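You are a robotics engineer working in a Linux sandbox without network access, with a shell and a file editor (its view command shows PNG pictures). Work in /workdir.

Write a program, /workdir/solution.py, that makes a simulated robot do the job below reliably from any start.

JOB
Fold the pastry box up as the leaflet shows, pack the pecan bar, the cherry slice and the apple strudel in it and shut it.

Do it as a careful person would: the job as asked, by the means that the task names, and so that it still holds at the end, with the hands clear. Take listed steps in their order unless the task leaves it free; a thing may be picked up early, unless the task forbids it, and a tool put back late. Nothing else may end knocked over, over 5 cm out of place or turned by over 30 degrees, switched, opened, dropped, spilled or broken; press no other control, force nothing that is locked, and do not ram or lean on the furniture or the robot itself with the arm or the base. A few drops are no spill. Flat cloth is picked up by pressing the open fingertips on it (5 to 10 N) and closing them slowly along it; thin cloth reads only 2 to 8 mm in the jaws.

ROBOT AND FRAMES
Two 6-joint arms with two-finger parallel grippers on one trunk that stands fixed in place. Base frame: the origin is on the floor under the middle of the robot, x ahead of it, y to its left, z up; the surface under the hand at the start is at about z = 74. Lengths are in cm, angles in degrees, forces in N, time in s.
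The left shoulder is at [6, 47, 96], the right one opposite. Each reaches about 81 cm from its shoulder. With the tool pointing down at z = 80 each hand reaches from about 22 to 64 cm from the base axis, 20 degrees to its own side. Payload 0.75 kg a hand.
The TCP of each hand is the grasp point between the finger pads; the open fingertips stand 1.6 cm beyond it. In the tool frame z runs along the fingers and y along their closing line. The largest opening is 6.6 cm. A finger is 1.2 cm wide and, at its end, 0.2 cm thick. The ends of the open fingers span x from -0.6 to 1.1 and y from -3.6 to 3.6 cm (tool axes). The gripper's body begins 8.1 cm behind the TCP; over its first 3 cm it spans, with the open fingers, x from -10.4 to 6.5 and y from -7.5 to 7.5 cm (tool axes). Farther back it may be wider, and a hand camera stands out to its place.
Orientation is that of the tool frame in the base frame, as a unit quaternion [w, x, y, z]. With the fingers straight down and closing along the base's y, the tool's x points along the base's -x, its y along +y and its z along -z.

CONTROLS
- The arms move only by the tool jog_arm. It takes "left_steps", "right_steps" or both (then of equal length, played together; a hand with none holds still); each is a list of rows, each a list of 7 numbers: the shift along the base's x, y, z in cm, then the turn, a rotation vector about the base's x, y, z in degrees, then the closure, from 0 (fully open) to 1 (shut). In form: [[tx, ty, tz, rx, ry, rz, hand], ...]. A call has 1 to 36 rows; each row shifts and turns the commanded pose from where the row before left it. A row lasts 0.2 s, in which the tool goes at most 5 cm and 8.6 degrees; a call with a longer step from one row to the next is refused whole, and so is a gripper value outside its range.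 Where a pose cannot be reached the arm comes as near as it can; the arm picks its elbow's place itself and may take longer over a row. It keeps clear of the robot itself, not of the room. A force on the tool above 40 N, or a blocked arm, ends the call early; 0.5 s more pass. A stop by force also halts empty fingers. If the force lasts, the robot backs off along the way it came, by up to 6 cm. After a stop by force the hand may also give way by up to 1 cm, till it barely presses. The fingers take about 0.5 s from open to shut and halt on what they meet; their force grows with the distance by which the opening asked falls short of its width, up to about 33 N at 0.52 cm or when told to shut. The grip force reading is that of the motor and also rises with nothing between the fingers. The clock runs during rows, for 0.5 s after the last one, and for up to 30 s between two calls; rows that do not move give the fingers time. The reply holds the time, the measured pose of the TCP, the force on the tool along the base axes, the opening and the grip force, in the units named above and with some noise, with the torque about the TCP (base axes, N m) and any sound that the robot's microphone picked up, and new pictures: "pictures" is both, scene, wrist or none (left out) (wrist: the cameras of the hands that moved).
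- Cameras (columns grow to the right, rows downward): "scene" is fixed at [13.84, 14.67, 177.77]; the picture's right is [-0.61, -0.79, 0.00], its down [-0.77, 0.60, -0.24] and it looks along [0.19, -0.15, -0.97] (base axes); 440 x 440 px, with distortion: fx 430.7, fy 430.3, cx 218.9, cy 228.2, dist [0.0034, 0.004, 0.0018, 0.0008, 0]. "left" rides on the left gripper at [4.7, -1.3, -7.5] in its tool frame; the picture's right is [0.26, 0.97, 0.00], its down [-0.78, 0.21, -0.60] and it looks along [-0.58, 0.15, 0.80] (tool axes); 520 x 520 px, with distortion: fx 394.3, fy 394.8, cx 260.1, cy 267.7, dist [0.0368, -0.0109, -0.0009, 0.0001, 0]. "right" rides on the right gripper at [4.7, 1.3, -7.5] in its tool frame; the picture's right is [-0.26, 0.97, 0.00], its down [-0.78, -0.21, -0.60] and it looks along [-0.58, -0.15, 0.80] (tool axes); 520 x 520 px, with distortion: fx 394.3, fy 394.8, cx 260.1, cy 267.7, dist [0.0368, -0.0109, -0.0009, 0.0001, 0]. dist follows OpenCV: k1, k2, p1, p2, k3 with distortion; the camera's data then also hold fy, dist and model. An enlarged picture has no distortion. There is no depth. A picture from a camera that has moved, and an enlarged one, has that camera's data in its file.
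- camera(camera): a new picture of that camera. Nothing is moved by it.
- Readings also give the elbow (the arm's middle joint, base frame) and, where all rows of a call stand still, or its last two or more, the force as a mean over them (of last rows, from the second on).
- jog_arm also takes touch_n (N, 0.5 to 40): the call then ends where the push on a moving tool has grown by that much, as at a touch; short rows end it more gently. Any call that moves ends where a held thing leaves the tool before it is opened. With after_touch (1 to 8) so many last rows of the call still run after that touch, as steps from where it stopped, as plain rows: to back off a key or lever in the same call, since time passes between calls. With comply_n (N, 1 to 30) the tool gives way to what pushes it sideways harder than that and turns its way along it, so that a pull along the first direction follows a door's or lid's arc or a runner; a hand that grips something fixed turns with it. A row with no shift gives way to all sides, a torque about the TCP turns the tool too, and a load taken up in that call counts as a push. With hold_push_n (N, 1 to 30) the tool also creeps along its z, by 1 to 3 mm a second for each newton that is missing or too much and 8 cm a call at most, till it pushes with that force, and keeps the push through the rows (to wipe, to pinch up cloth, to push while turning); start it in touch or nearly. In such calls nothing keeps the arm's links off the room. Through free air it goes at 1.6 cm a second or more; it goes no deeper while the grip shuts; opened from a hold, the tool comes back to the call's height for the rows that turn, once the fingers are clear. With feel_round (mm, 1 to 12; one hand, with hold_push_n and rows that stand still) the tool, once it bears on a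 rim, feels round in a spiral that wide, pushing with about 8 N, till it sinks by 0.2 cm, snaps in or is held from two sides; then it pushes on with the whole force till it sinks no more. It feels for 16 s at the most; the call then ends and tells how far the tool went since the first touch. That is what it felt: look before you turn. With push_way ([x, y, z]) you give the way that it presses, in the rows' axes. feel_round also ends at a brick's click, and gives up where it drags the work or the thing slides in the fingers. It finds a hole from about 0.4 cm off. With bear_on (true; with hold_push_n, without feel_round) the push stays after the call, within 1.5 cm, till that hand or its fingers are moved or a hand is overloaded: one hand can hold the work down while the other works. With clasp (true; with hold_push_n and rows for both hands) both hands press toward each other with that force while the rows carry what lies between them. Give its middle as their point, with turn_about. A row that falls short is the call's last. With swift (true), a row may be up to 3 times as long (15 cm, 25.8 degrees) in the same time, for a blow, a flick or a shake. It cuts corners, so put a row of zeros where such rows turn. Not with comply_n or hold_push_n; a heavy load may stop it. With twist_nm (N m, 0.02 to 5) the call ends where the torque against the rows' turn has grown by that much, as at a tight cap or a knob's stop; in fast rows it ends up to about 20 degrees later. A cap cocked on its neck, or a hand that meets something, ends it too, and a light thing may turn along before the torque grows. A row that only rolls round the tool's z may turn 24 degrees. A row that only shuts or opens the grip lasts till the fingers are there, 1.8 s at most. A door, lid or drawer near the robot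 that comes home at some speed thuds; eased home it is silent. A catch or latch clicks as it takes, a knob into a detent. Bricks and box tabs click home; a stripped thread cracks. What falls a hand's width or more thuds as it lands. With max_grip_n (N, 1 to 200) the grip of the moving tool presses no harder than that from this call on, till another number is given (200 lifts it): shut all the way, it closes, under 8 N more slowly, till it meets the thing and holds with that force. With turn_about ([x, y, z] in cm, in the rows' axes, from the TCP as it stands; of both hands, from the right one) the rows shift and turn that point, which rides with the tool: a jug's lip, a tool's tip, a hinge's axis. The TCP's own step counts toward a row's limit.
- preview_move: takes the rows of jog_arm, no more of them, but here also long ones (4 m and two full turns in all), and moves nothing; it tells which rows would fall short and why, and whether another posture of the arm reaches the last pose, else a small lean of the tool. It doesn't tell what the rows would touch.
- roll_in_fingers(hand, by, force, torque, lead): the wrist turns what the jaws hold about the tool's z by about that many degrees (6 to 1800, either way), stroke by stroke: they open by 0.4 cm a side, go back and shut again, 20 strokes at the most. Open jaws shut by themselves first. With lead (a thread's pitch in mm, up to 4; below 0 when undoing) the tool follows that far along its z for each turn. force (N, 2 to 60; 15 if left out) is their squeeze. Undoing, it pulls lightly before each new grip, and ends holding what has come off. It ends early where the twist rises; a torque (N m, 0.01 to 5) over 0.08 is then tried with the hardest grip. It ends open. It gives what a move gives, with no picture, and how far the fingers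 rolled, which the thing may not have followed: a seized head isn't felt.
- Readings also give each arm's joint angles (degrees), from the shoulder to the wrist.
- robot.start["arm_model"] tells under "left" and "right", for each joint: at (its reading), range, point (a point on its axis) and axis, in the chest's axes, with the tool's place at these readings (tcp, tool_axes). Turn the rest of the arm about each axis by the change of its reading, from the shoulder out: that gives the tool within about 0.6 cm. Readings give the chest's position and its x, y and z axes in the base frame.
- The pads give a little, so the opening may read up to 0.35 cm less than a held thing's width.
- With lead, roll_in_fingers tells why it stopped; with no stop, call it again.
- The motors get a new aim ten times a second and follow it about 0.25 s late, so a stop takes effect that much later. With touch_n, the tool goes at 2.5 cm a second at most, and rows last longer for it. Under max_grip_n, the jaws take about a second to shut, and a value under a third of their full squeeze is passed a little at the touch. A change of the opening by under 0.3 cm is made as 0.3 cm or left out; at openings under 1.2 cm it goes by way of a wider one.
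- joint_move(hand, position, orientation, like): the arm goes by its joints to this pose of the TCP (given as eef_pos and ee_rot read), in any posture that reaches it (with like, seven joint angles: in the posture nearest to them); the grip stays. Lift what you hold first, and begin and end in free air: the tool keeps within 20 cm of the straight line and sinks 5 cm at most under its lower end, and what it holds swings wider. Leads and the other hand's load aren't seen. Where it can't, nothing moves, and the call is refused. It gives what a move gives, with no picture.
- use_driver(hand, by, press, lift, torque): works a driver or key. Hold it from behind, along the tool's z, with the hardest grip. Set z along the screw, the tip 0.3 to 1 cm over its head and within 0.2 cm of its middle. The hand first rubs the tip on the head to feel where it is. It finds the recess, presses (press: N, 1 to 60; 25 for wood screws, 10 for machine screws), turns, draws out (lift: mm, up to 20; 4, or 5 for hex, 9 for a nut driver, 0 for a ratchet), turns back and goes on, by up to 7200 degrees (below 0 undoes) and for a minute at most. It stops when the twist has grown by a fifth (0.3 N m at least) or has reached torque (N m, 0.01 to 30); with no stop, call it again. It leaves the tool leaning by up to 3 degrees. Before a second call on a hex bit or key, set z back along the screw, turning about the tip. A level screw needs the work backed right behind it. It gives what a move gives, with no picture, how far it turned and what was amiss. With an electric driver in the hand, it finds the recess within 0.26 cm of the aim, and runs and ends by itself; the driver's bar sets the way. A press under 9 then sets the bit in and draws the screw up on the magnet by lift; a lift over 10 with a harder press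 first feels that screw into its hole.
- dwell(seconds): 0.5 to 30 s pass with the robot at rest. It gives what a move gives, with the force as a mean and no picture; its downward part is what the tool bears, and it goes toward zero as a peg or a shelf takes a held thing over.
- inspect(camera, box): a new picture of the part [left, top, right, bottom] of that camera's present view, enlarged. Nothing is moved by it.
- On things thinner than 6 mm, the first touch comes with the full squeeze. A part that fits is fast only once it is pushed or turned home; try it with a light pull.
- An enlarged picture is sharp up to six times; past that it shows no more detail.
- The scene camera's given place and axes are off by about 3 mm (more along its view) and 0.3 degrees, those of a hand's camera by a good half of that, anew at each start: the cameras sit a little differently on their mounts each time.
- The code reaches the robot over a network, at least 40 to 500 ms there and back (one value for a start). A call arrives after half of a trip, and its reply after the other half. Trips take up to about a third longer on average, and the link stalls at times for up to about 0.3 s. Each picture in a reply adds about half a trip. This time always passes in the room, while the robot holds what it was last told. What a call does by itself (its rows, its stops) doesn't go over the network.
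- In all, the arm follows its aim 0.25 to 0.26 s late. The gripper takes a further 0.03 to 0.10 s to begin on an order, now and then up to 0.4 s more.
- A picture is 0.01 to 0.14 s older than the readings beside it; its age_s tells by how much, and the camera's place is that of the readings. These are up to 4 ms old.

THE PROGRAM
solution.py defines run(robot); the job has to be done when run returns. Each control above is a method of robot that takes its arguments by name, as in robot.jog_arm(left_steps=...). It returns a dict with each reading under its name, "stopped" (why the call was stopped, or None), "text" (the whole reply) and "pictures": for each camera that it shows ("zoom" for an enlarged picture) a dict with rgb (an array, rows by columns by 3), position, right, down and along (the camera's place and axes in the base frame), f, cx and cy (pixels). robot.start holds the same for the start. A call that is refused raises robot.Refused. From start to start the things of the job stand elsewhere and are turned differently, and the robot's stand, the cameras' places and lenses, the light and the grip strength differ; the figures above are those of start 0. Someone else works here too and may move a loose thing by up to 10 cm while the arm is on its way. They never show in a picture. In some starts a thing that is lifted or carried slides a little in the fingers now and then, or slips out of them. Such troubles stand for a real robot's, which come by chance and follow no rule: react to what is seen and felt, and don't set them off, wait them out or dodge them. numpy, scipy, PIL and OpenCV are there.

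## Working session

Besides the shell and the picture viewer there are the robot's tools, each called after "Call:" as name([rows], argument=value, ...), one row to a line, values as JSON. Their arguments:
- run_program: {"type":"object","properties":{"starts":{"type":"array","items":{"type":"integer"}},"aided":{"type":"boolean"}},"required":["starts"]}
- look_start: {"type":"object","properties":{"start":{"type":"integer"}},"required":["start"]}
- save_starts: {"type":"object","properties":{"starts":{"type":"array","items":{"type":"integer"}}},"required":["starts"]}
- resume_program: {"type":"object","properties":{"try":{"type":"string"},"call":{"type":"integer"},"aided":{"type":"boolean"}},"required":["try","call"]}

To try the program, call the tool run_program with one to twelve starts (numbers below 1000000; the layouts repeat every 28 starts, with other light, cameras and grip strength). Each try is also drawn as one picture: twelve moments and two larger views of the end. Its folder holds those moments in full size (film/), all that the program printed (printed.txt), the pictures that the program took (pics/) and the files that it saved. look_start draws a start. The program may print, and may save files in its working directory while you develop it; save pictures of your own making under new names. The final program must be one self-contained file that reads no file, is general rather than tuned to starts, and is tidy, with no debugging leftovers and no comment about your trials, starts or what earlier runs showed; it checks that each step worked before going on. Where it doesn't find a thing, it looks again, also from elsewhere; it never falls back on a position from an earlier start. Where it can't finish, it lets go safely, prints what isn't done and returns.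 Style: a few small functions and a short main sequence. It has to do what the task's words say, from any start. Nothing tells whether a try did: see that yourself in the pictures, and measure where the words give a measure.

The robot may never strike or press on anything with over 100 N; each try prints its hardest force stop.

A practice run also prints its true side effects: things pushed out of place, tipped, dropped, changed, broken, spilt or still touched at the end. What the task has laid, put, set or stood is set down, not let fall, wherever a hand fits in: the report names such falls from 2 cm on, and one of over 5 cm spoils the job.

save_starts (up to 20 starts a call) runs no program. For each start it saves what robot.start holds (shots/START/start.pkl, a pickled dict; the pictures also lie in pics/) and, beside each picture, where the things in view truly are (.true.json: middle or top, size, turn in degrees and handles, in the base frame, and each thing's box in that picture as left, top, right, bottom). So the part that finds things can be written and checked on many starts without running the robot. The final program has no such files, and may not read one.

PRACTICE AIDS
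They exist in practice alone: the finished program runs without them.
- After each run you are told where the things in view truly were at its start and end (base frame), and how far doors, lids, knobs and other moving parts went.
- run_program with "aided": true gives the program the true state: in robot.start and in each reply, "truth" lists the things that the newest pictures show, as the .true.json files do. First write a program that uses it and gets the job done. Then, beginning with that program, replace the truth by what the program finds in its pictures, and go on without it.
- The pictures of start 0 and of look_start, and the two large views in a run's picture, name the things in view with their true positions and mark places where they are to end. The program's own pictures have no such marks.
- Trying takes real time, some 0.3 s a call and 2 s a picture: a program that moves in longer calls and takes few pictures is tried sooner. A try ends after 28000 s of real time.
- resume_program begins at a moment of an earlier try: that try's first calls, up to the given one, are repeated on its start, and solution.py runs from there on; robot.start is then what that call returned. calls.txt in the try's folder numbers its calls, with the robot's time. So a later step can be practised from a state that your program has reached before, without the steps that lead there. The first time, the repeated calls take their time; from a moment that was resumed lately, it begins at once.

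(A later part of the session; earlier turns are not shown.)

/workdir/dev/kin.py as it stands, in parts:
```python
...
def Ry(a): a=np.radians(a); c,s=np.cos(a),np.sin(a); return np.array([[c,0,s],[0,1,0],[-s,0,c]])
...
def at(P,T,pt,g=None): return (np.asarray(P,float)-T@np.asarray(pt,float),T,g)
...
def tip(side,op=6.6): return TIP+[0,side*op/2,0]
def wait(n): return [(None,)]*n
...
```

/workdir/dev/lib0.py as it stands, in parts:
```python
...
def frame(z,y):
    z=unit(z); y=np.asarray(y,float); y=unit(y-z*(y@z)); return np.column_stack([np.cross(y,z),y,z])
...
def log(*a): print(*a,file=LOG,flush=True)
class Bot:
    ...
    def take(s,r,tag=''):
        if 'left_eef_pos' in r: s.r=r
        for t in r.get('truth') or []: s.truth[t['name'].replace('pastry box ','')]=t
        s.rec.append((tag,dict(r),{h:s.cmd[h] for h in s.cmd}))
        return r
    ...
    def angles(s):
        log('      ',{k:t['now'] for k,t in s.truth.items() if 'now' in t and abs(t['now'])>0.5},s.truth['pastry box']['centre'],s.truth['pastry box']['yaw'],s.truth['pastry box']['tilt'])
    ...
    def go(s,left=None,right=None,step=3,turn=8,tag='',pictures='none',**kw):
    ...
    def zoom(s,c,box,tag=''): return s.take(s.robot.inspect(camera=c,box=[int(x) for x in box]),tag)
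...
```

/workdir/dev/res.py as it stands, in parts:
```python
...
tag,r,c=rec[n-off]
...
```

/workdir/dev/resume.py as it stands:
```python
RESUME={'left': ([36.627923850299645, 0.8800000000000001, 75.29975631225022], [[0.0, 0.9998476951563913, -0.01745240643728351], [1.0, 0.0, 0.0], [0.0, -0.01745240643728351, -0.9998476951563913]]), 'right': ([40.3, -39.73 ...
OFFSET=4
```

```bash
cd /workdir; ls; ls dev runs; cat dev/lib0.py; cat dev/kin.py
```

```text
__pycache__
dev
pics
runs
shots
solution.py
start0
dev:
e1.py
e2.py
e3.py
kin.py
last.sh
lib0.py
mk.sh
mont.py
res.py
resume.py
t.py
tools.py

runs:
002_start1
004_start1
005_start1
006_start26
007_start26
008_start24
009_start26
010_start26
011_start26
012_start26
013_start26
014_start26
015_start26
016_start26
017_start26
import numpy as np, json, pickle, time
import cv2
from scipy.spatial.transform import Rotation as Rot
np.set_printoptions(precision=2,suppress=True,linewidth=200)
def quat(q): return Rot.from_quat([q[1],q[2],q[3],q[0]]).as_matrix()
def rv(v): return Rot.from_rotvec(np.asarray(v,float),degrees=True).as_matrix()
def rvec(M): return Rot.from_matrix(M).as_rotvec(degrees=True)
def unit(v): v=np.asarray(v,float); return v/np.linalg.norm(v)
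def frame(z,y):
    z=unit(z); y=np.asarray(y,float); y=unit(y-z*(y@z)); return np.column_stack([np.cross(y,z),y,z])
DOWN=frame([0,0,-1],[0,1,0])
LOG=open('log.txt','w')
def log(*a): print(*a,file=LOG,flush=True)
class Bot:
    def __init__(s,robot):
        s.robot=robot; s.r=robot.start; s.n=0; s.rec=[]
        s.cmd={h:(s.pos(h),s.rot(h)) for h in ('left','right')}
        s.grip={h:float(np.clip(1-s.r[h+'_opening']/6.59,0,1)) for h in ('left','right')}
        if 'RESUME' in globals():
            s.cmd={h:tuple(map(np.array,RESUME[h])) for h in RESUME}; open('off.txt','w').write(str(OFFSET))
        s.truth={}; s.take(s.r,'start')
    def pos(s,h): return np.array(s.r[h+'_eef_pos'],float)
    def rot(s,h): return quat(s.r[h+'_ee_rot'])
    def take(s,r,tag=''):
        if 'left_eef_pos' in r: s.r=r
        for t in r.get('truth') or []: s.truth[t['name'].replace('pastry box ','')]=t
        s.rec.append((tag,dict(r),{h:s.cmd[h] for h in s.cmd}))
        return r
    def save(s): pickle.dump(s.rec,open('rec.pkl','wb'))
    def show(s,tag,hands=('left','right')):
        for h in hands:
            p,R=s.cmd[h]
            log(f"{len(s.rec)-1+globals().get('OFFSET',0):3d} {tag:10s} t={s.r['time_s']} {h[0]} pos",s.pos(h),'err',s.pos(h)-p,'rerr',rvec(s.rot(h)@R.T).round(1),'F',s.r[h+'_contact_force'],'op',s.r[h+'_opening'],s.r['stopped'] or '')
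        for l in s.r['text'].split('\n'):
            if not any(l.startswith(k) for k in ('time_s','left_','right_','chest','left joints','right joints','pictures','truth')): log('     >',l[:300])
    def angles(s):
        log('      ',{k:t['now'] for k,t in s.truth.items() if 'now' in t and abs(t['now'])>0.5},s.truth['pastry box']['centre'],s.truth['pastry box']['yaw'],s.truth['pastry box']['tilt'])
    def rows(s,h,way,step,turn):
        p,R=s.cmd[h]; out=[]; g=s.grip[h]
        for w in way:
            q=p if w[0] is None else np.asarray(w[0],float); Q=R if len(w)<2 or w[1] is None else w[1]
            if len(w)>2 and w[2] is not None: g=w[2]
            d=q-p; v=rvec(Q@R.T); n=max(1,int(np.ceil(max(np.linalg.norm(d)/step,np.linalg.norm(v)/turn)-1e-6)))
            out+=[[*map(float,d/n),*map(float,v/n),float(g)]]*n
            p,R=q,Q
        s.cmd[h]=(p,R); s.grip[h]=g
        return out
    def go(s,left=None,right=None,step=3,turn=8,tag='',pictures='none',**kw):
        rows={h:s.rows(h,w,step,turn) for h,w in (('left',left),('right',right)) if w}
        n=max(map(len,rows.values()))
        for h in rows: rows[h]+=[[0,0,0,0,0,0,s.grip[h]]]*(n-len(rows[h]))
        for i in range(0,n,36):
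            r=s.robot.jog_arm(**{h+'_steps':rows[h][i:i+36] for h in rows},pictures=pictures if i+36>=n else 'none',**kw)
            s.take(r,tag); s.show(tag,rows)
            if r['stopped'] or 'out of reach' in r['text']:
                for h in rows: s.cmd[h]=(s.pos(h),s.rot(h))
                break
        return r
    def cam(s,c,tag=''): return s.take(s.robot.camera(camera=c),tag)
    def zoom(s,c,box,tag=''): return s.take(s.robot.inspect(camera=c,box=[int(x) for x in box]),tag)
    def boxframe(s):
        t=s.truth['pastry box']; return np.array([*t['centre'][:2],74.0]),rv([0,0,t['yaw']])
def run(robot):
    b=Bot(robot)
    try: main(b)
    finally: b.save()
SH={'left':np.array([6,47,96.]),'right':np.array([6,-47,96.])}
UP=np.hypot(30,6); OFF=np.degrees(np.arctan2(6,30))
LIM=np.array([[-175,175],[-104,70],[2,178],[-175,175],[-105,126],[-175,175]],float)
def Rx(a): a=np.radians(a); c,s=np.cos(a),np.sin(a); return np.array([[1,0,0],[0,c,-s],[0,s,c]])
def Ry(a): a=np.radians(a); c,s=np.cos(a),np.sin(a); return np.array([[c,0,s],[0,1,0],[-s,0,c]])
def Rz(a): a=np.radians(a); c,s=np.cos(a),np.sin(a); return np.array([[c,-s,0],[s,c,0],[0,0,1]])
def fk(h,q,full=False):
    m=-1 if h=='left' else 1
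    A=Rz(m*q[0]); e=SH[h]+A@Ry(q[1]+OFF)@[0,0,UP]
    F=A@Ry(q[1]+q[2]); w=e+F@[0,0,30.]
    T=F@Rz(m*q[3])@Ry(q[4])@Rz(m*q[5])
    p=w+20*T[:,2]
    return (p,T,e,w) if full else (p,T)
def ik(h,p,T,flip=False):
    m=-1 if h=='left' else 1
    d=np.asarray(p,float)-20*T[:,2]-SH[h]; r=np.hypot(d[0],d[1]); L=np.linalg.norm(d)
    if L>UP+30-1e-6: return None
    az=np.degrees(np.arctan2(d[1],d[0]))
    bend=np.degrees(np.arccos(np.clip((L*L-UP*UP-900)/(2*UP*30),-1,1)))
    a=np.degrees(np.arctan2(r,d[2])-np.arctan2(30*np.sin(np.radians(bend)),UP+30*np.cos(np.radians(bend))))
    q2=a-OFF; q3=bend+OFF
    W=(Rz(az)@Ry(q2+q3)).T@T
    s=-1 if flip else 1
    q5=s*np.degrees(np.arccos(np.clip(W[2,2],-1,1)))
    q4=np.degrees(np.arctan2(s*W[1,2],s*W[0,2])); q6=np.degrees(np.arctan2(s*W[2,1],-s*W[2,0]))
    return np.array([m*az,q2,q3,m*q4,q5,m*q6])
def margin(h,p,T):
    q=ik(h,p,T)
    if q is None: return -99
    return float(min((q-LIM[:,0]).min(),(LIM[:,1]-q).min(),q[2]-OFF))
def joints(r,h): q=r[h+'_joint angles']; return np.array(q[:2]+q[3:],float)
def pproj(p,P):
    Q=(np.asarray(P,float)-p['position'])@np.column_stack([p['right'],p['down'],p['along']])
    return np.stack([p['f']*Q[...,0]/Q[...,2]+p['cx'],p.get('fy',p['f'])*Q[...,1]/Q[...,2]+p['cy']],-1)
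def szoom(b,P,half,tag=''):
    p=b.robot.start['pictures']['scene'] if 'scene' in b.robot.start.get('pictures',{}) else b.cam('scene')['pictures']['scene']
    u=pproj(p,P); w=half*p['f']/np.linalg.norm(np.asarray(P)-p['position']); u=np.clip(u,w,440-w)
    return b.zoom('scene',[u[0]-w,u[1]-w,u[0]+w,u[1]+w],tag)
def at(P,T,pt,g=None): return (np.asarray(P,float)-T@np.asarray(pt,float),T,g)
TIP=np.array([0.42,0,1.6])
def tip(side,op=6.6): return TIP+[0,side*op/2,0]
def wait(n): return [(None,)]*n
def jac(h,q):
    p,T=fk(h,q); J=np.zeros((6,6))
    for i in range(6):
        d=np.array(q,float); d[i]+=0.01; p2,T2=fk(h,d)
        J[:3,i]=(p2-p)/np.radians(0.01)/100; J[3:,i]=rvec(T2@T.T)/0.01
    return J
def jmove(b,h,p,T,tag='jm'):
    q=ik(h,p,T); x,y,z,w=Rot.from_matrix(T).as_quat()
    r=b.robot.joint_move(hand=h,position=[float(v) for v in p],orientation=[float(w),float(x),float(y),float(z)],like=[float(v) for v in (q[0],q[1],0,*q[2:])])
    b.cmd[h]=(np.array(p,float),T); b.take(r,tag); b.show(tag,[h])
def G(op): return float(np.clip(1-op/6.6,0,1))
```

```bash
cd /workdir/dev; cat mk.sh res.py last.sh tools.py mont.py; ls -t | head -5; cat $(ls -t e*.py | head -1); cat $(ls -t e*.py | head -2 | tail -1)
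```

```text
#!/bin/bash
cat "$@" > /workdir/solution.py; python3 -m py_compile /workdir/solution.py
import sys,pickle,glob,numpy as np
d=glob.glob(f'/workdir/runs/{sys.argv[1]}*')[0]; n=int(sys.argv[2])
rec=pickle.load(open(d+'/rec.pkl','rb')); 
try: off=int(open(d+'/off.txt').read())
except: off=0
tag,r,c=rec[n-off]
th={}
for _,rr,_ in rec[:n-off+1]:
    for t in rr.get('truth') or []: th[t['name'].replace('pastry box ','')]=t
t=[x for x in rec[0][1]['truth'] if x['name']=='pastry box'][0]
open('/workdir/dev/resume.py','w').write(f"RESUME={({h:(c[h][0].tolist(),c[h][1].tolist()) for h in c})!r}\nOFFSET={n}\n")
print(d,tag)
#!/bin/bash
d=$(ls -d /workdir/runs/* | tail -1); echo $d; cut -c1-${W:-200} $d/log.txt | tail -n ${N:-200}; tail -5 $d/printed.txt
python3 /workdir/dev/mont.py ${1:-5} ${2:-320} $(ls $d/pics/*.png | tail -n +4 | tail -n ${3:-20})
import os; os.chdir('/tmp')
exec(open('/workdir/dev/lib0.py').read()); exec(open('/workdir/dev/kin.py').read())
os.chdir('/workdir')
from PIL import Image
import glob
def load(run): return pickle.load(open(glob.glob(f'/workdir/runs/{run}*')[0]+'/rec.pkl','rb'))
def KD(p): return np.array([[p['f'],0,p['cx']],[0,p.get('fy',p['f']),p['cy']],[0,0,1.]]),np.array(p.get('dist',np.zeros(5)),float)
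def campose(p): return np.column_stack([p['right'],p['down'],p['along']]),np.array(p['position'])
def proj(p,P,pose=None):
    R,c=pose or campose(p); K,d=KD(p); Q=(np.asarray(P,float)-c)@R
    x,y=Q[...,0]/Q[...,2],Q[...,1]/Q[...,2]; r2=x*x+y*y; k=1+d[0]*r2+d[1]*r2*r2
    u=x*k+2*d[2]*x*y+d[3]*(r2+2*x*x); v=y*k+d[2]*(r2+2*y*y)+2*d[3]*x*y
    o=np.stack([K[0,0]*u+K[0,2],K[1,1]*v+K[1,2]],-1); o[(Q[...,2]<=0)|(r2>1.5)]=-1e4
    return o
def rect(p,c,R,xr,yr,s,z=0.3,pose=None):
    X,Y=np.meshgrid(np.arange(xr[0],xr[1],1/s),np.arange(yr[1],yr[0],-1/s))
    uv=proj(p,np.stack([X,Y,X*0+z],-1)@R.T+c,pose).astype('f4')
    return cv2.remap(p['rgb'],uv[...,0],uv[...,1],cv2.INTER_CUBIC)
def grid(im,xr,yr,s,st=2):
    im=im.copy()
    for x in range(int(np.ceil(xr[0]/st))*st,int(xr[1]),st):
        for y in range(int(np.ceil(yr[0]/st))*st,int(yr[1]),st):
            cv2.circle(im,(int(round((x-xr[0])*s)),int(round((yr[1]-y)*s))),1,(0,0,255),-1)
        cv2.putText(im,str(x),(int((x-xr[0])*s)-5,10),0,.35,(0,0,255))
    for y in range(int(np.ceil(yr[0]/st))*st,int(yr[1]),st): cv2.putText(im,str(y),(0,int((yr[1]-y)*s)+4),0,.35,(0,0,255))
    return im
def out(im,name='t'): Image.fromarray(im).save(f'/workdir/pics/{name}.png')
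import sys,glob
from PIL import Image, ImageDraw
import numpy as np
cols=int(sys.argv[1]); sz=int(sys.argv[2]); f=sys.argv[3:]
a=[]
for x in f:
    im=Image.open(x).convert('RGB').resize((sz,sz),Image.LANCZOS); ImageDraw.Draw(im).text((3,3),x.split('/')[-1][:-4],fill=(255,255,0)); a.append(np.array(im))
while len(a)%cols: a.append(a[0]*0)
Image.fromarray(np.vstack([np.hstack(a[i:i+cols]) for i in range(0,len(a),cols)])).save('/workdir/pics/t.png')
e3.py
resume.py
e2.py
kin.py
lib0.py
def main(b):
    T0=frame([0,0,-1],[1,0,0]); T=b.cmd['left'][1]
    b.go(left=[(None,None,G(5.2))]+wait(5),max_grip_n=8,tag='close');b.angles(); log('   grip',b.r['left_grip_force'],b.r['left_torque'])
    b.zoom('left',[100,90,240,230])
    P=b.cmd['left'][0]+T@tip(1,5.8)
    for a in (2,3,4,6,8,12,18,25):
        T=Ry(a)@T0
        b.go(left=[at(P,T,tip(1,5.8),G(5.0))],step=0.5,turn=1,tag='pinch'); b.angles(); log('   grip',b.r['left_grip_force'],b.r['left_torque'])
        b.zoom('left',[100,90,240,230])
    szoom(b,[36.4,1.3,75],8)
    b.go(left=[(None,None,0)]+wait(3),tag='open',pictures='wrist'); b.angles()
    b.take(b.robot.dwell(seconds=10)); b.angles()
def main(b):
    c,R=b.boxframe(); W=lambda x,y,z: c+R@[x,y,z]
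    T0=frame([0,0,-1],[1,0,0])
    T=Ry(2)@T0
    jmove(b,'left',*at(W(-9.8,0,5),T,TIP)[:2])
    b.go(left=[at(W(-9.8,0,1.5),T,TIP)],step=1,tag='above',pictures='wrist')
    for a in (2,1,0,-1,-2,-3):
        T=Ry(a)@T0
        b.go(left=[at(W(-9.8,0,-0.3),T,TIP)]+wait(2),step=0.5,tag=f'down{a}'); log('   grip',b.r['left_grip_force'],b.r['left_torque'])
    b.zoom('left',[60,90,200,230])
    b.go(left=[(None,None,G(5.0))]+wait(5),max_grip_n=6,tag='close');b.angles(); log('   grip',b.r['left_grip_force'],b.r['left_torque'])
    b.zoom('left',[100,90,240,230])
    P=b.cmd['left'][0]+T@tip(1,5.8)
    for a in (-1,1,3,5,8,12,18):
        T=Ry(a)@T0
        b.go(left=[at(P,T,tip(1,5.8),G(4.4))],step=0.5,turn=1,tag='pinch'); b.angles(); log('   grip',b.r['left_grip_force'],b.r['left_torque'])
        b.zoom('left',[100,90,240,230])
    szoom(b,W(-10,0,1),8)
    b.go(left=[(None,None,0)]+wait(3),tag='open',pictures='wrist'); b.angles()
    b.take(b.robot.dwell(seconds=10)); b.angles()
```

View /workdir/pics/t.png

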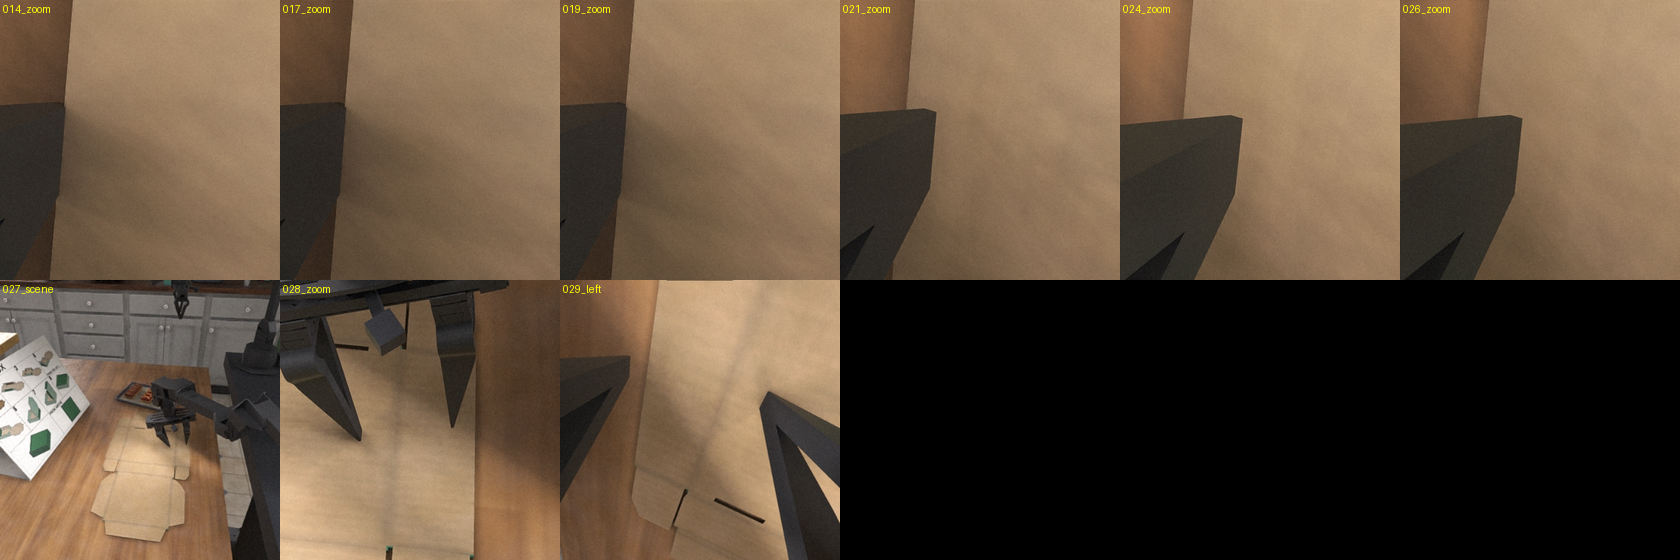

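```bash
cd /workdir; cut -c1-190 runs/017_start26/log.txt | head -50; ls pics | head -50; cat shots/26/pics/*scene*.true.json | head -c 3000
```

```text
  5 close      t=13.7 l pos [36.91  0.9  75.93] err [0.28 0.02 0.63] rerr [-0.2 -0.2  1.3] F [1.6, -0.6, 17.1] op 6.32 
       {} [46.6, 1.1, 74.1] 0.0 0
   grip 8.8 [0.29, 0.03, 0.17]
  7 pinch      t=15.2 l pos [36.92  0.9  75.97] err [0.26 0.02 0.62] rerr [-0.2 -0.8  1.1] F [-7.2, 10.4, 15.0] op 6.32 
       {'left side': 0.6} [46.6, 1.1, 74.1] 0.0 0
   grip 8.6 [-0.06, -0.67, 0.17]
  9 pinch      t=16.6 l pos [36.93  0.87 76.03] err [ 0.24 -0.01  0.63] rerr [-0.1 -0.8  1.1] F [-1.6, 5.1, 16.9] op 6.32 
       {'left side': 2.0} [46.6, 1.1, 74.1] 0.0 0
   grip 8.6 [0.25, -0.66, 0.09]
 11 pinch      t=18.0 l pos [36.97  0.84 76.12] err [ 0.25 -0.04  0.67] rerr [ 0.1 -0.8  1.1] F [-0.4, -0.2, 15.0] op 6.32 
       {'left side': 3.3} [46.6, 1.1, 74.1] 0.0 0
   grip 8.2 [0.29, -0.65, 0.13]
 13 pinch      t=19.4 l pos [37.02  0.82 76.24] err [ 0.24 -0.06  0.7 ] rerr [-0.3 -1.   1. ] F [-7.3, 10.5, 14.8] op 6.32 
       {'left side': 5.8} [46.6, 1.1, 74.1] 0.0 0
   grip 8.0 [-0.01, -0.86, 0.09]
 15 pinch      t=20.9 l pos [37.09  0.78 76.38] err [ 0.24 -0.1   0.74] rerr [-0.3 -1.   0.8] F [-7.1, 10.1, 14.0] op 6.29 
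       {'left side': 8.7} [46.6, 1.1, 74.1] 0.0 0
   grip 7.3 [-0.05, -0.87, 0.13]
 17 pinch      t=22.9 l pos [37.38  0.75 76.65] err [ 0.38 -0.13  0.83] rerr [-0.3 -0.8  0.5] F [-6.7, 9.2, 16.2] op 6.03 
       {} [46.6, 1.1, 74.1] 0.0 0
   grip 0.1 [-0.03, -0.71, 0.07]
 19 pinch      t=25.1 l pos [37.93  0.77 76.92] err [ 0.69 -0.11  0.85] rerr [-1.1 -1.1  0.3] F [-3.5, 5.0, 14.4] op 5.1 
       {} [46.4, 1.1, 74.1] 0.0 0
   grip 0.1 [-0.08, -0.66, -0.03]
 21 pinch      t=27.6 l pos [37.76  0.99 77.1 ] err [0.21 0.11 0.77] rerr [-1.5 -4.7  0.3] F [7.9, -8.0, 12.6] op 5.12 
       {} [46.1, 1.4, 74.1] 0.0 0
   grip 0.1 [0.05, -0.54, -0.11]
 25 open       t=30.4 l pos [37.26  0.92 77.33] err [-0.29  0.04  1.  ] rerr [-1.2 -4.1  0.5] F [-7.6, 9.0, 16.2] op 6.53 
       {} [46.2, 1.3, 74.1] 0.0 0
       {} [46.2, 1.3, 74.1] 0.0 0
blank.png
m0.png
m12.png
m24.png
t.png
{"time_s": 0.0, "things": [{"name": "pastry box", "centre": [46.4, 1.3, 74.1], "size": [16.8, 17.8, 0.3], "yaw": 0.0, "tilt": 0, "foot_top_z": [74.0, 74.3], "box": [186, 230, 277, 294]}, {"name": "pecan bar", "centre": [56.6, -30.7, 75.6], "size": [3.8, 10.0, 2.4], "yaw": 162.0, "tilt": 0, "foot_top_z": [74.4, 76.8], "box": [196, 163, 224, 188]}, {"name": "pastry box inside", "top": [46.4, 1.5, 74.3], "size": [14.1, 14.1], "yaw": 0.0}, {"name": "cherry slice", "centre": [49.5, -28.5, 75.5], "size": [3.8, 10.0, 2.3], "yaw": 162.0, "tilt": 0, "foot_top_z": [74.4, 76.7], "box": [221, 168, 250, 195]}, {"name": "apple strudel", "centre": [42.4, -26.4, 75.8], "size": [4.0, 10.0, 2.8], "yaw": 160.0, "tilt": 0, "foot_top_z": [74.4, 77.2], "box": [249, 173, 276, 200]}, {"name": "pastry box left side", "centre": [35.7, 1.3, 74.1], "moves": "turns", "axis": [0.0, 1.0, 0.0], "pivot": [38.0, 1.3, 74.1], "now": 0.0, "shut_open":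 [90.0, 0.0], "box": [273, 237, 297, 295]}, {"name": "pastry box left back ear", "centre": [35.8, 12.4, 74.1], "handles": [[36.7, 14.3, 74.1]], "moves": "turns", "axis": [1.0, 0.0, 0.0], "pivot": [35.7, 9.9, 74.1], "now": 0.0, "shut_open": [90.0, 0.0], "box": [274, 292, 296, 315]}, {"name": "pastry box back wall", "centre": [46.4, 12.5, 74.1], "moves": "turns", "axis": [1.0, 0.0, 0.0], "pivot": [46.4, 10.2, 74.1], "now": -0.0, "shut_open": [90.0, 0.0], "box": [181, 284, 273, 311]}, {"name": "pastry box left front ear", "centre": [35.8, -10.1, 74.1], "handles": [[36.7, -12.3, 74.1]], "moves": "turns", "axis": [-1.0, 0.0, 0.0], "pivot": [35.7, -7.2, 74.1], "now": -0.0, "shut_open": [90.0, 0.0], "box": [278, 222, 296, 239]}, {"name": "pastry box left lid wing", "centre": [36.7, 23.5, 74.1], "handles": [[35.5, 24.5, 74.1]], "moves": "turns", "axis": [0.0, 1.0, 0.0], "pivot": [38.4, 23.2, 74.1], "now": 0.0, "shut_open": [90.0, 0.0], "box": [265, 313, 290, 388]}, {"name": "pastry box front wall", "centre": [46.4, -9.8, 74.1], "moves": "turns", "axis": [-1.0, 0.0, 0.0], "pivot": [46.4, -7.6, 74.1], "now": -0.0, "shut_open": [90.0, 0.0], "box": [201, 218, 278, 237]}, {"name": "baking tray", "centre": [49.5, -28.5, 74.5], "size": [24.0, 16.0, 1.1], "yaw": 163.0, "tilt": 0, "foot_top_z": [74.0, 75.1], "box": [182, 161, 288, 211]}, {"name": "pastry box wall top", "centre": [46.4, -12.4, 74.1], "moves": "turns", "axis": [-1.0, 0.0, 0.0], "pivot": [46.4, -12.1, 74.1], "now": -0.0, "shut_open": [90.0, 0.0], "box": [206, 217, 276, 225]}, {"name": "pastry box lid", "centre": [46.4, 23.2, 74.1], "moves": "turns", "axis": [1.0, 0.0, 0.0], "pivot": [46.4, 14.7, 74.1], "now": 0.0, "shut_open": [90.0, 0.0], "box": [161, 300, 270, 392]}, {"name": "pastry box right side", "centre": [57.1, 1.3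, 74.1], "moves": "turns", "axis": [0.0, -1.0, 0.0], "pivot": [54.8, 1.3, 74.1], "now": 0.0, "shut_open": [90.0, 0.0], "box": [163, 229, 201, 284]}, {"name": "pastry box inner wall", "centre": [46.4, -15.0, 74.1], "handles": [[46.4, -16.4, 74.1]], "moves": "turns", "axis"
```

View /workdir/start0/pics/000_scene.png

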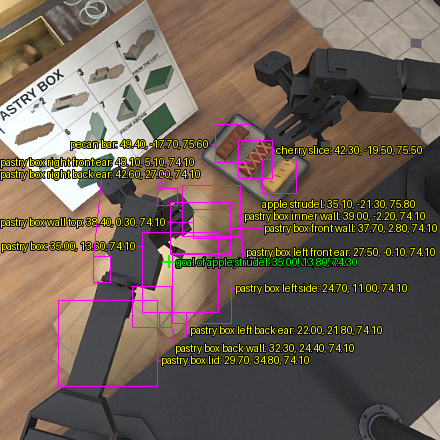

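```bash
cd /workdir/dev; cat > e4.py <<'E'
def main(b):
    T0=frame([0,0,-1],[1,0,0]); T=b.cmd['left'][1]
    b.go(left=[(None,None,1.0)]+wait(5),max_grip_n=15,tag='close');b.angles(); log('   grip',b.r['left_grip_force'],b.r['left_torque'])
    P=b.cmd['left'][0]+T@tip(1,6.2)
    for a in (6,10,14,18,24,30,36):
        T=Ry(a)@T0
        b.go(left=[at(P,T,tip(1,6.2),1.0)],step=0.5,turn=2,tag='pinch'); b.angles(); log('   grip',b.r['left_grip_force'],b.r['left_torque'])
        b.zoom('left',[80,60,280,260])
        if b.r['left_grip_force']<3: break
    b.go(left=[(None,None,0)]+wait(3),tag='open',pictures='wrist'); b.angles()
    b.take(b.robot.dwell(seconds=10)); b.angles()
E
python3 res.py 016_start26 4; ./mk.sh lib0.py kin.py resume.py e4.py
```

```text
/workdir/runs/016_start26 down1
```

Call:
resume_program(try="016_start26", call=4, aided=true)

```text
start 26: the program ran to its end; ended at 34 s after 11 calls; force stops 0; side effects: bake box is still touched; bake box left side is still touched; picture: runs/018_start26/film.png
truly, at the start (base frame, cm): pastry box middle [46.4, 1.3, 74.1], turned 0.0 degrees; pecan bar middle [56.6, -30.7, 75.6], turned 162.0 degrees; pastry box inside top [46.4, 1.5, 74.3], turned 0.0 degrees; cherry slice middle [49.5, -28.5, 75.5], turned 162.0 degrees; apple strudel middle [42.4, -26.4, 75.8], turned 160.0 degrees; pastry box left side middle [35.7, 1.3, 74.1], turned to 0.0 degrees (shut 90.0, open 0.0); pastry box left back ear middle [35.8, 12.4, 74.1], turned to 0.0 degrees (shut 90.0, open 0.0); pastry box back wall middle [46.4, 12.5, 74.1], turned to -0.0 degrees (shut 90.0, open 0.0); pastry box left front ear middle [35.8, -10.1, 74.1], turned to -0.0 degrees (shut 90.0, open 0.0); pastry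 box left lid wing middle [36.7, 23.5, 74.1], turned to 0.0 degrees (shut 90.0, open 0.0); pastry box front wall middle [46.4, -9.8, 74.1], turned to -0.0 degrees (shut 90.0, open 0.0); baking tray middle [49.5, -28.5, 74.5], turned 163.0 degrees; pastry box wall top middle [46.4, -12.4, 74.1], turned to -0.0 degrees (shut 90.0, open 0.0); pastry box lid middle [46.4, 23.2, 74.1], turned to 0.0 degrees (shut 90.0, open 0.0); pastry box right side middle [57.1, 1.3, 74.1], turned to 0.0 degrees (shut 90.0, open 0.0); pastry box inner wall middle [46.4, -15.0, 74.1], turned to -0.0 degrees (shut 90.0, open 0.0)
truly, at the end (base frame, cm): pastry box middle [47.0, 1.2, 74.2], turned -1.0 degrees; pecan bar middle [56.7, -30.8, 75.6], turned 163.0 degrees; pastry box inside top [47.0, 1.4, 74.3], turned -1.0 degrees; cherry slice middle [49.6, -28.7, 75.5], turned 163.0 degrees; apple strudel middle [42.5, -26.6, 75.8], turned 161.0 degrees; pastry box left side middle [36.3, 1.4, 74.1], turned to 0.0 degrees (shut 90.0, open 0.0); pastry box left front ear middle [36.2, -10.1, 74.2], turned to 0.0 degrees (shut 90.0, open 0.0); pastry box left back ear middle [36.5, 12.5, 74.2], turned to 0.1 degrees (shut 90.0, open 0.0); pastry box front wall middle [46.9, -9.9, 74.2], turned to 0.0 degrees (shut 90.0, open 0.0); pastry box wall top middle [46.9, -12.5, 74.2], turned to 0.0 degrees (shut 90.0, open 0.0); pastry box back wall middle [47.1, 12.4, 74.2], turned to 0.0 degrees (shut 90.0, open 0.0); pastry box inner wall middle [46.8, -15.1, 74.2], turned to 0.0 degrees (shut 90.0, open 0.0); pastry box right side middle [57.7, 1.1, 74.2], turned to 0.0 degrees (shut 90.0, open 0.0); pastry box left lid wing middle [37.6, 23.5, 74.2], turned to 0.0 degrees (shut 90.0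, open 0.0); pastry box right front ear middle [57.5, -10.3, 74.2], turned to 0.0 degrees (shut 90.0, open 0.0); pastry box right back ear middle [57.8, 12.2, 74.2], turned to 0.0 degrees (shut 90.0, open 0.0)
truly, parts that move: pastry box left side turns from 90 (shut) to 0 (open) degrees: 0 at the start, 0 to 14.7 on the way, 0 at the end; pastry box left back ear turns from 90 (shut) to 0 (open) degrees: 0 at the start, 0 to 0.1 on the way, 0.1 at the end; pastry box back wall turns from 90 (shut) to 0 (open) degrees: -0 at the start, -0 to -0 on the way, 0 at the end; pastry box left front ear turns from 90 (shut) to 0 (open) degrees: -0 at the start, -0 to -0 on the way, 0 at the end; pastry box left lid wing turns from 90 (shut) to 0 (open) degrees: 0 at the start, 0 to 0 on the way, 0 at the end; pastry box front wall turns from 90 (shut) to 0 (open) degrees: -0 at the start, -0 to 0.1 on the way, 0 at the end; pastry box wall top turns from 90 (shut) to 0 (open) degrees: -0 at the start, -0 to -0 on the way, 0 at the end; pastry box lid turns from 90 (shut) to 0 (open) degrees: 0 at the start, 0 to 0 on the way, 0 at the end
```

```bash
cd /workdir/dev; ./last.sh 4 360
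```

```text
/workdir/runs/018_start26
  5 close      t=13.7 l pos [36.7   0.83 75.92] err [ 0.07 -0.05  0.62] rerr [-0.1 -0.3  0.5] F [-0.3, 1.6, 18.1] op 5.93 
       {} [46.6, 1.1, 74.1] 0.0 0
   grip 13.0 [0.33, 0.04, 0.05]
  6 pinch      t=15.5 l pos [36.77  0.76 76.26] err [-0.01 -0.12  0.7 ] rerr [-0.2 -0.6  0. ] F [-8.5, 12.5, 16.8] op 5.77 
       {'left side': 6.3} [46.6, 1.1, 74.1] 0.0 0
   grip 15.6 [-0.07, -0.77, 0.03]
  8 pinch      t=17.5 l pos [36.7   0.67 76.49] err [-0.22 -0.21  0.73] rerr [-0.  -0.4 -0.3] F [-0.8, 1.6, 16.8] op 5.28 
       {'left side': 11.1} [46.6, 1.1, 74.1] 0.0 0
   grip 15.4 [0.26, -0.62, -0.05]
 10 pinch      t=19.5 l pos [36.64  0.59 76.7 ] err [-0.44 -0.29  0.75] rerr [ 0.  -0.1 -0.5] F [-10.9, 14.3, 17.8] op 4.84 
       {'left side': 14.7} [46.6, 1.1, 74.1] 0.0 0
   grip 15.1 [-0.04, -0.79, -0.04]
 12 pinch      t=21.0 l pos [37.34  0.65 76.55] err [ 0.09 -0.23  0.42] rerr [-0.7 -0.4 -0.2] F [-6.3, 8.3, 8.0] op 2.13 
       {} [46.5, 1.2, 74.2] 0.0 0
   grip 0.1 [-0.14, -0.26, 0.01]
 14 open       t=23.3 l pos [35.84 -0.32 77.11] err [-1.41 -1.2   0.98] rerr [-0.8  0.2 -1.2] F [0.3, -4.5, 16.1] op 6.42 
       {} [47.0, 1.3, 74.1] 0.0 0
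       {} [47.0, 1.2, 74.2] -1.0 0
```

View /workdir/pics/t.png

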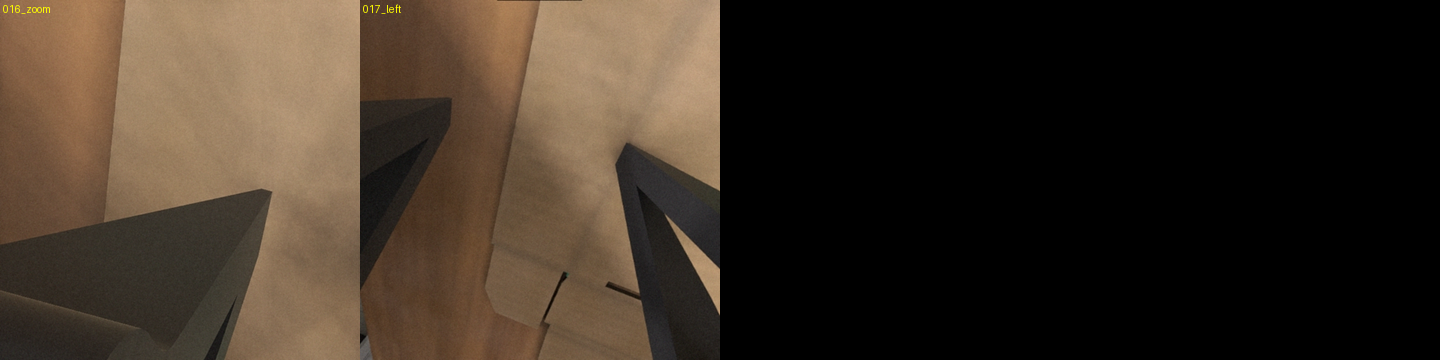

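```bash
cd /workdir/dev; cat > e4.py <<'E'
def main(b):
    T0=frame([0,0,-1],[1,0,0]); p,T=b.cmd['left']
    b.go(left=[(p+[0,0,-0.4],)]+wait(1),tag='press')
    b.go(left=[(None,None,1.0)],max_grip_n=11,tag='close');b.angles(); log('   grip',b.r['left_grip_force'],b.r['left_torque'])
    P=b.cmd['left'][0]+T@tip(1,6.2)
    a0=1
    for a in (12,22,32,42):
        b.go(left=[at(P,Ry(x)@T0,tip(1,6.2-0.4*(x/32)**2),1.0) for x in np.linspace(a0,a,4)[1:]],step=1,turn=4,tag='pinch'); b.angles(); log('   grip',b.r['left_grip_force'],b.r['left_torque']); a0=a
        if b.r['left_grip_force']<3: break
    b.zoom('left',[60,60,400,400])
    b.go(left=[(None,None,0)]+wait(3),tag='open',pictures='wrist'); b.angles()
    b.take(b.robot.dwell(seconds=10)); b.angles()
E
./mk.sh lib0.py kin.py resume.py e4.py
```

```text
(no output)
```

Call:
resume_program(try="016_start26", call=4, aided=true)

```text
start 26: the program ran to its end; ended at 32 s after 7 calls; force stops 0; side effects: bake box is still touched; picture: runs/019_start26/film.png
truly, at the start (base frame, cm): pastry box middle [46.4, 1.3, 74.1], turned 0.0 degrees; pecan bar middle [56.6, -30.7, 75.6], turned 162.0 degrees; pastry box inside top [46.4, 1.5, 74.3], turned 0.0 degrees; cherry slice middle [49.5, -28.5, 75.5], turned 162.0 degrees; apple strudel middle [42.4, -26.4, 75.8], turned 160.0 degrees; pastry box left side middle [35.7, 1.3, 74.1], turned to 0.0 degrees (shut 90.0, open 0.0); pastry box left back ear middle [35.8, 12.4, 74.1], turned to 0.0 degrees (shut 90.0, open 0.0); pastry box back wall middle [46.4, 12.5, 74.1], turned to -0.0 degrees (shut 90.0, open 0.0); pastry box left front ear middle [35.8, -10.1, 74.1], turned to -0.0 degrees (shut 90.0, open 0.0); pastry box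 left lid wing middle [36.7, 23.5, 74.1], turned to 0.0 degrees (shut 90.0, open 0.0); pastry box front wall middle [46.4, -9.8, 74.1], turned to -0.0 degrees (shut 90.0, open 0.0); baking tray middle [49.5, -28.5, 74.5], turned 163.0 degrees; pastry box wall top middle [46.4, -12.4, 74.1], turned to -0.0 degrees (shut 90.0, open 0.0); pastry box lid middle [46.4, 23.2, 74.1], turned to 0.0 degrees (shut 90.0, open 0.0); pastry box right side middle [57.1, 1.3, 74.1], turned to 0.0 degrees (shut 90.0, open 0.0); pastry box inner wall middle [46.4, -15.0, 74.1], turned to -0.0 degrees (shut 90.0, open 0.0)
truly, at the end (base frame, cm): pastry box middle [46.1, 0.9, 74.1], turned -1.0 degrees; pecan bar middle [56.7, -30.9, 75.6], turned 163.0 degrees; pastry box inside top [46.1, 1.0, 74.3], turned -1.0 degrees; cherry slice middle [49.6, -28.8, 75.5], turned 163.0 degrees; apple strudel middle [42.5, -26.7, 75.8], turned 161.0 degrees; pastry box left side middle [35.5, 1.0, 74.3], turned to 4.8 degrees (shut 90.0, open 0.0); pastry box left front ear middle [35.4, -10.4, 74.3], turned to 0.0 degrees (shut 90.0, open 0.0); pastry box left back ear middle [35.6, 12.1, 74.3], turned to 0.0 degrees (shut 90.0, open 0.0); pastry box front wall middle [46.0, -10.3, 74.2], turned to 0.1 degrees (shut 90.0, open 0.0); pastry box back wall middle [46.3, 12.1, 74.2], turned to 0.0 degrees (shut 90.0, open 0.0); pastry box wall top middle [46.0, -12.9, 74.2], turned to 0.0 degrees (shut 90.0, open 0.0); pastry box inner wall middle [46.0, -15.4, 74.2], turned to 0.0 degrees (shut 90.0, open 0.0); pastry box right side middle [56.8, 0.8, 74.2], turned to 0.0 degrees (shut 90.0, open 0.0); pastry box left lid wing middle [36.7, 23.1, 74.2], turned to 0.0 degrees (shut 90.0, open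 0.0); pastry box right front ear middle [56.7, -10.7, 74.2], turned to 0.0 degrees (shut 90.0, open 0.0); pastry box right back ear middle [56.9, 11.9, 74.2], turned to 0.1 degrees (shut 90.0, open 0.0)
truly, parts that move: pastry box left side turns from 90 (shut) to 0 (open) degrees: 0 at the start, 0 to 14.9 on the way, 4.8 at the end; pastry box left back ear turns from 90 (shut) to 0 (open) degrees: 0 at the start, 0 to 0 on the way, 0 at the end; pastry box back wall turns from 90 (shut) to 0 (open) degrees: -0 at the start, -0 to -0 on the way, 0 at the end; pastry box left front ear turns from 90 (shut) to 0 (open) degrees: -0 at the start, -0 to -0 on the way, 0 at the end; pastry box left lid wing turns from 90 (shut) to 0 (open) degrees: 0 at the start, 0 to 0 on the way, 0 at the end; pastry box front wall turns from 90 (shut) to 0 (open) degrees: -0 at the start, -0 to 0.1 on the way, 0.1 at the end; pastry box wall top turns from 90 (shut) to 0 (open) degrees: -0 at the start, -0 to -0 on the way, 0 at the end; pastry box lid turns from 90 (shut) to 0 (open) degrees: 0 at the start, 0 to 0 on the way, 0 at the end
```

```bash
cd /workdir/dev; ./last.sh 4 360
```

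```text
/workdir/runs/019_start26
  5 press      t=8.1 l pos [36.9   0.83 75.92] err [ 0.27 -0.05  1.02] rerr [-0.1 -0.3  1.5] F [-0.8, 2.1, 21.4] op 6.53 
  6 close      t=13.8 l pos [36.99  0.83 75.93] err [ 0.36 -0.05  1.03] rerr [-0.3 -0.5  1.3] F [-5.2, 8.9, 19.1] op 6.34 
       {} [46.7, 1.0, 74.1] 0.0 0
   grip 9.1 [-0.03, -0.41, 0.21]
  7 pinch      t=15.7 l pos [37.39  0.63 76.66] err [ 0.36 -0.25  1.21] rerr [-0.4 -1.1  0.5] F [-9.0, 12.9, 19.9] op 6.24 
       {'left side': 14.9} [46.7, 1.0, 74.1] 0.0 0
   grip 9.2 [-0.01, -1.11, 0.03]
  8 pinch      t=18.4 l pos [38.27  0.89 76.75] err [0.76 0.01 0.89] rerr [-1.3 -4.2  0.5] F [0.0, 2.4, 14.5] op 3.48 
     > left hand out of reach, approached as far as the arm can: row 3 (row 3: joint 2 at its end (1 is at the shoulder); short by 0.2 cm and 3.0 degrees)
       {'left side': 4.8} [46.0, 1.2, 74.1] -1.0 0
   grip 0.7 [-0.06, -0.38, -0.02]
 10 open       t=20.6 l pos [37.01  0.49 77.17] err [-1.26 -0.4   0.42] rerr [1.2 1.  0.2] F [-4.5, 5.8, 21.6] op 6.42 
       {'left side': 4.8} [46.1, 0.9, 74.1] -1.0 0
       {'left side': 4.8} [46.1, 0.9, 74.1] -1.0 0Traceback (most recent call last):
  File "/workdir/dev/mont.py", line 9, in <module>
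    Image.fromarray(np.vstack([np.hstack(a[i:i+cols]) for i in range(0,len(a),cols)])).save('/workdir/pics/t.png')
                    ~~~~~~~~~^^^^^^^^^^^^^^^^^^^^^^^^^^^^^^^^^^^^^^^^^^^^^^^^^^^^^^^^
    return _nx.concatenate(arrs, 0, dtype=dtype, casting=casting)
           ~~~~~~~~~~~~~~~^^^^^^^^^^^^^^^^^^^^^^^^^^^^^^^^^^^^^^^
ValueError: need at least one array to concatenate
```

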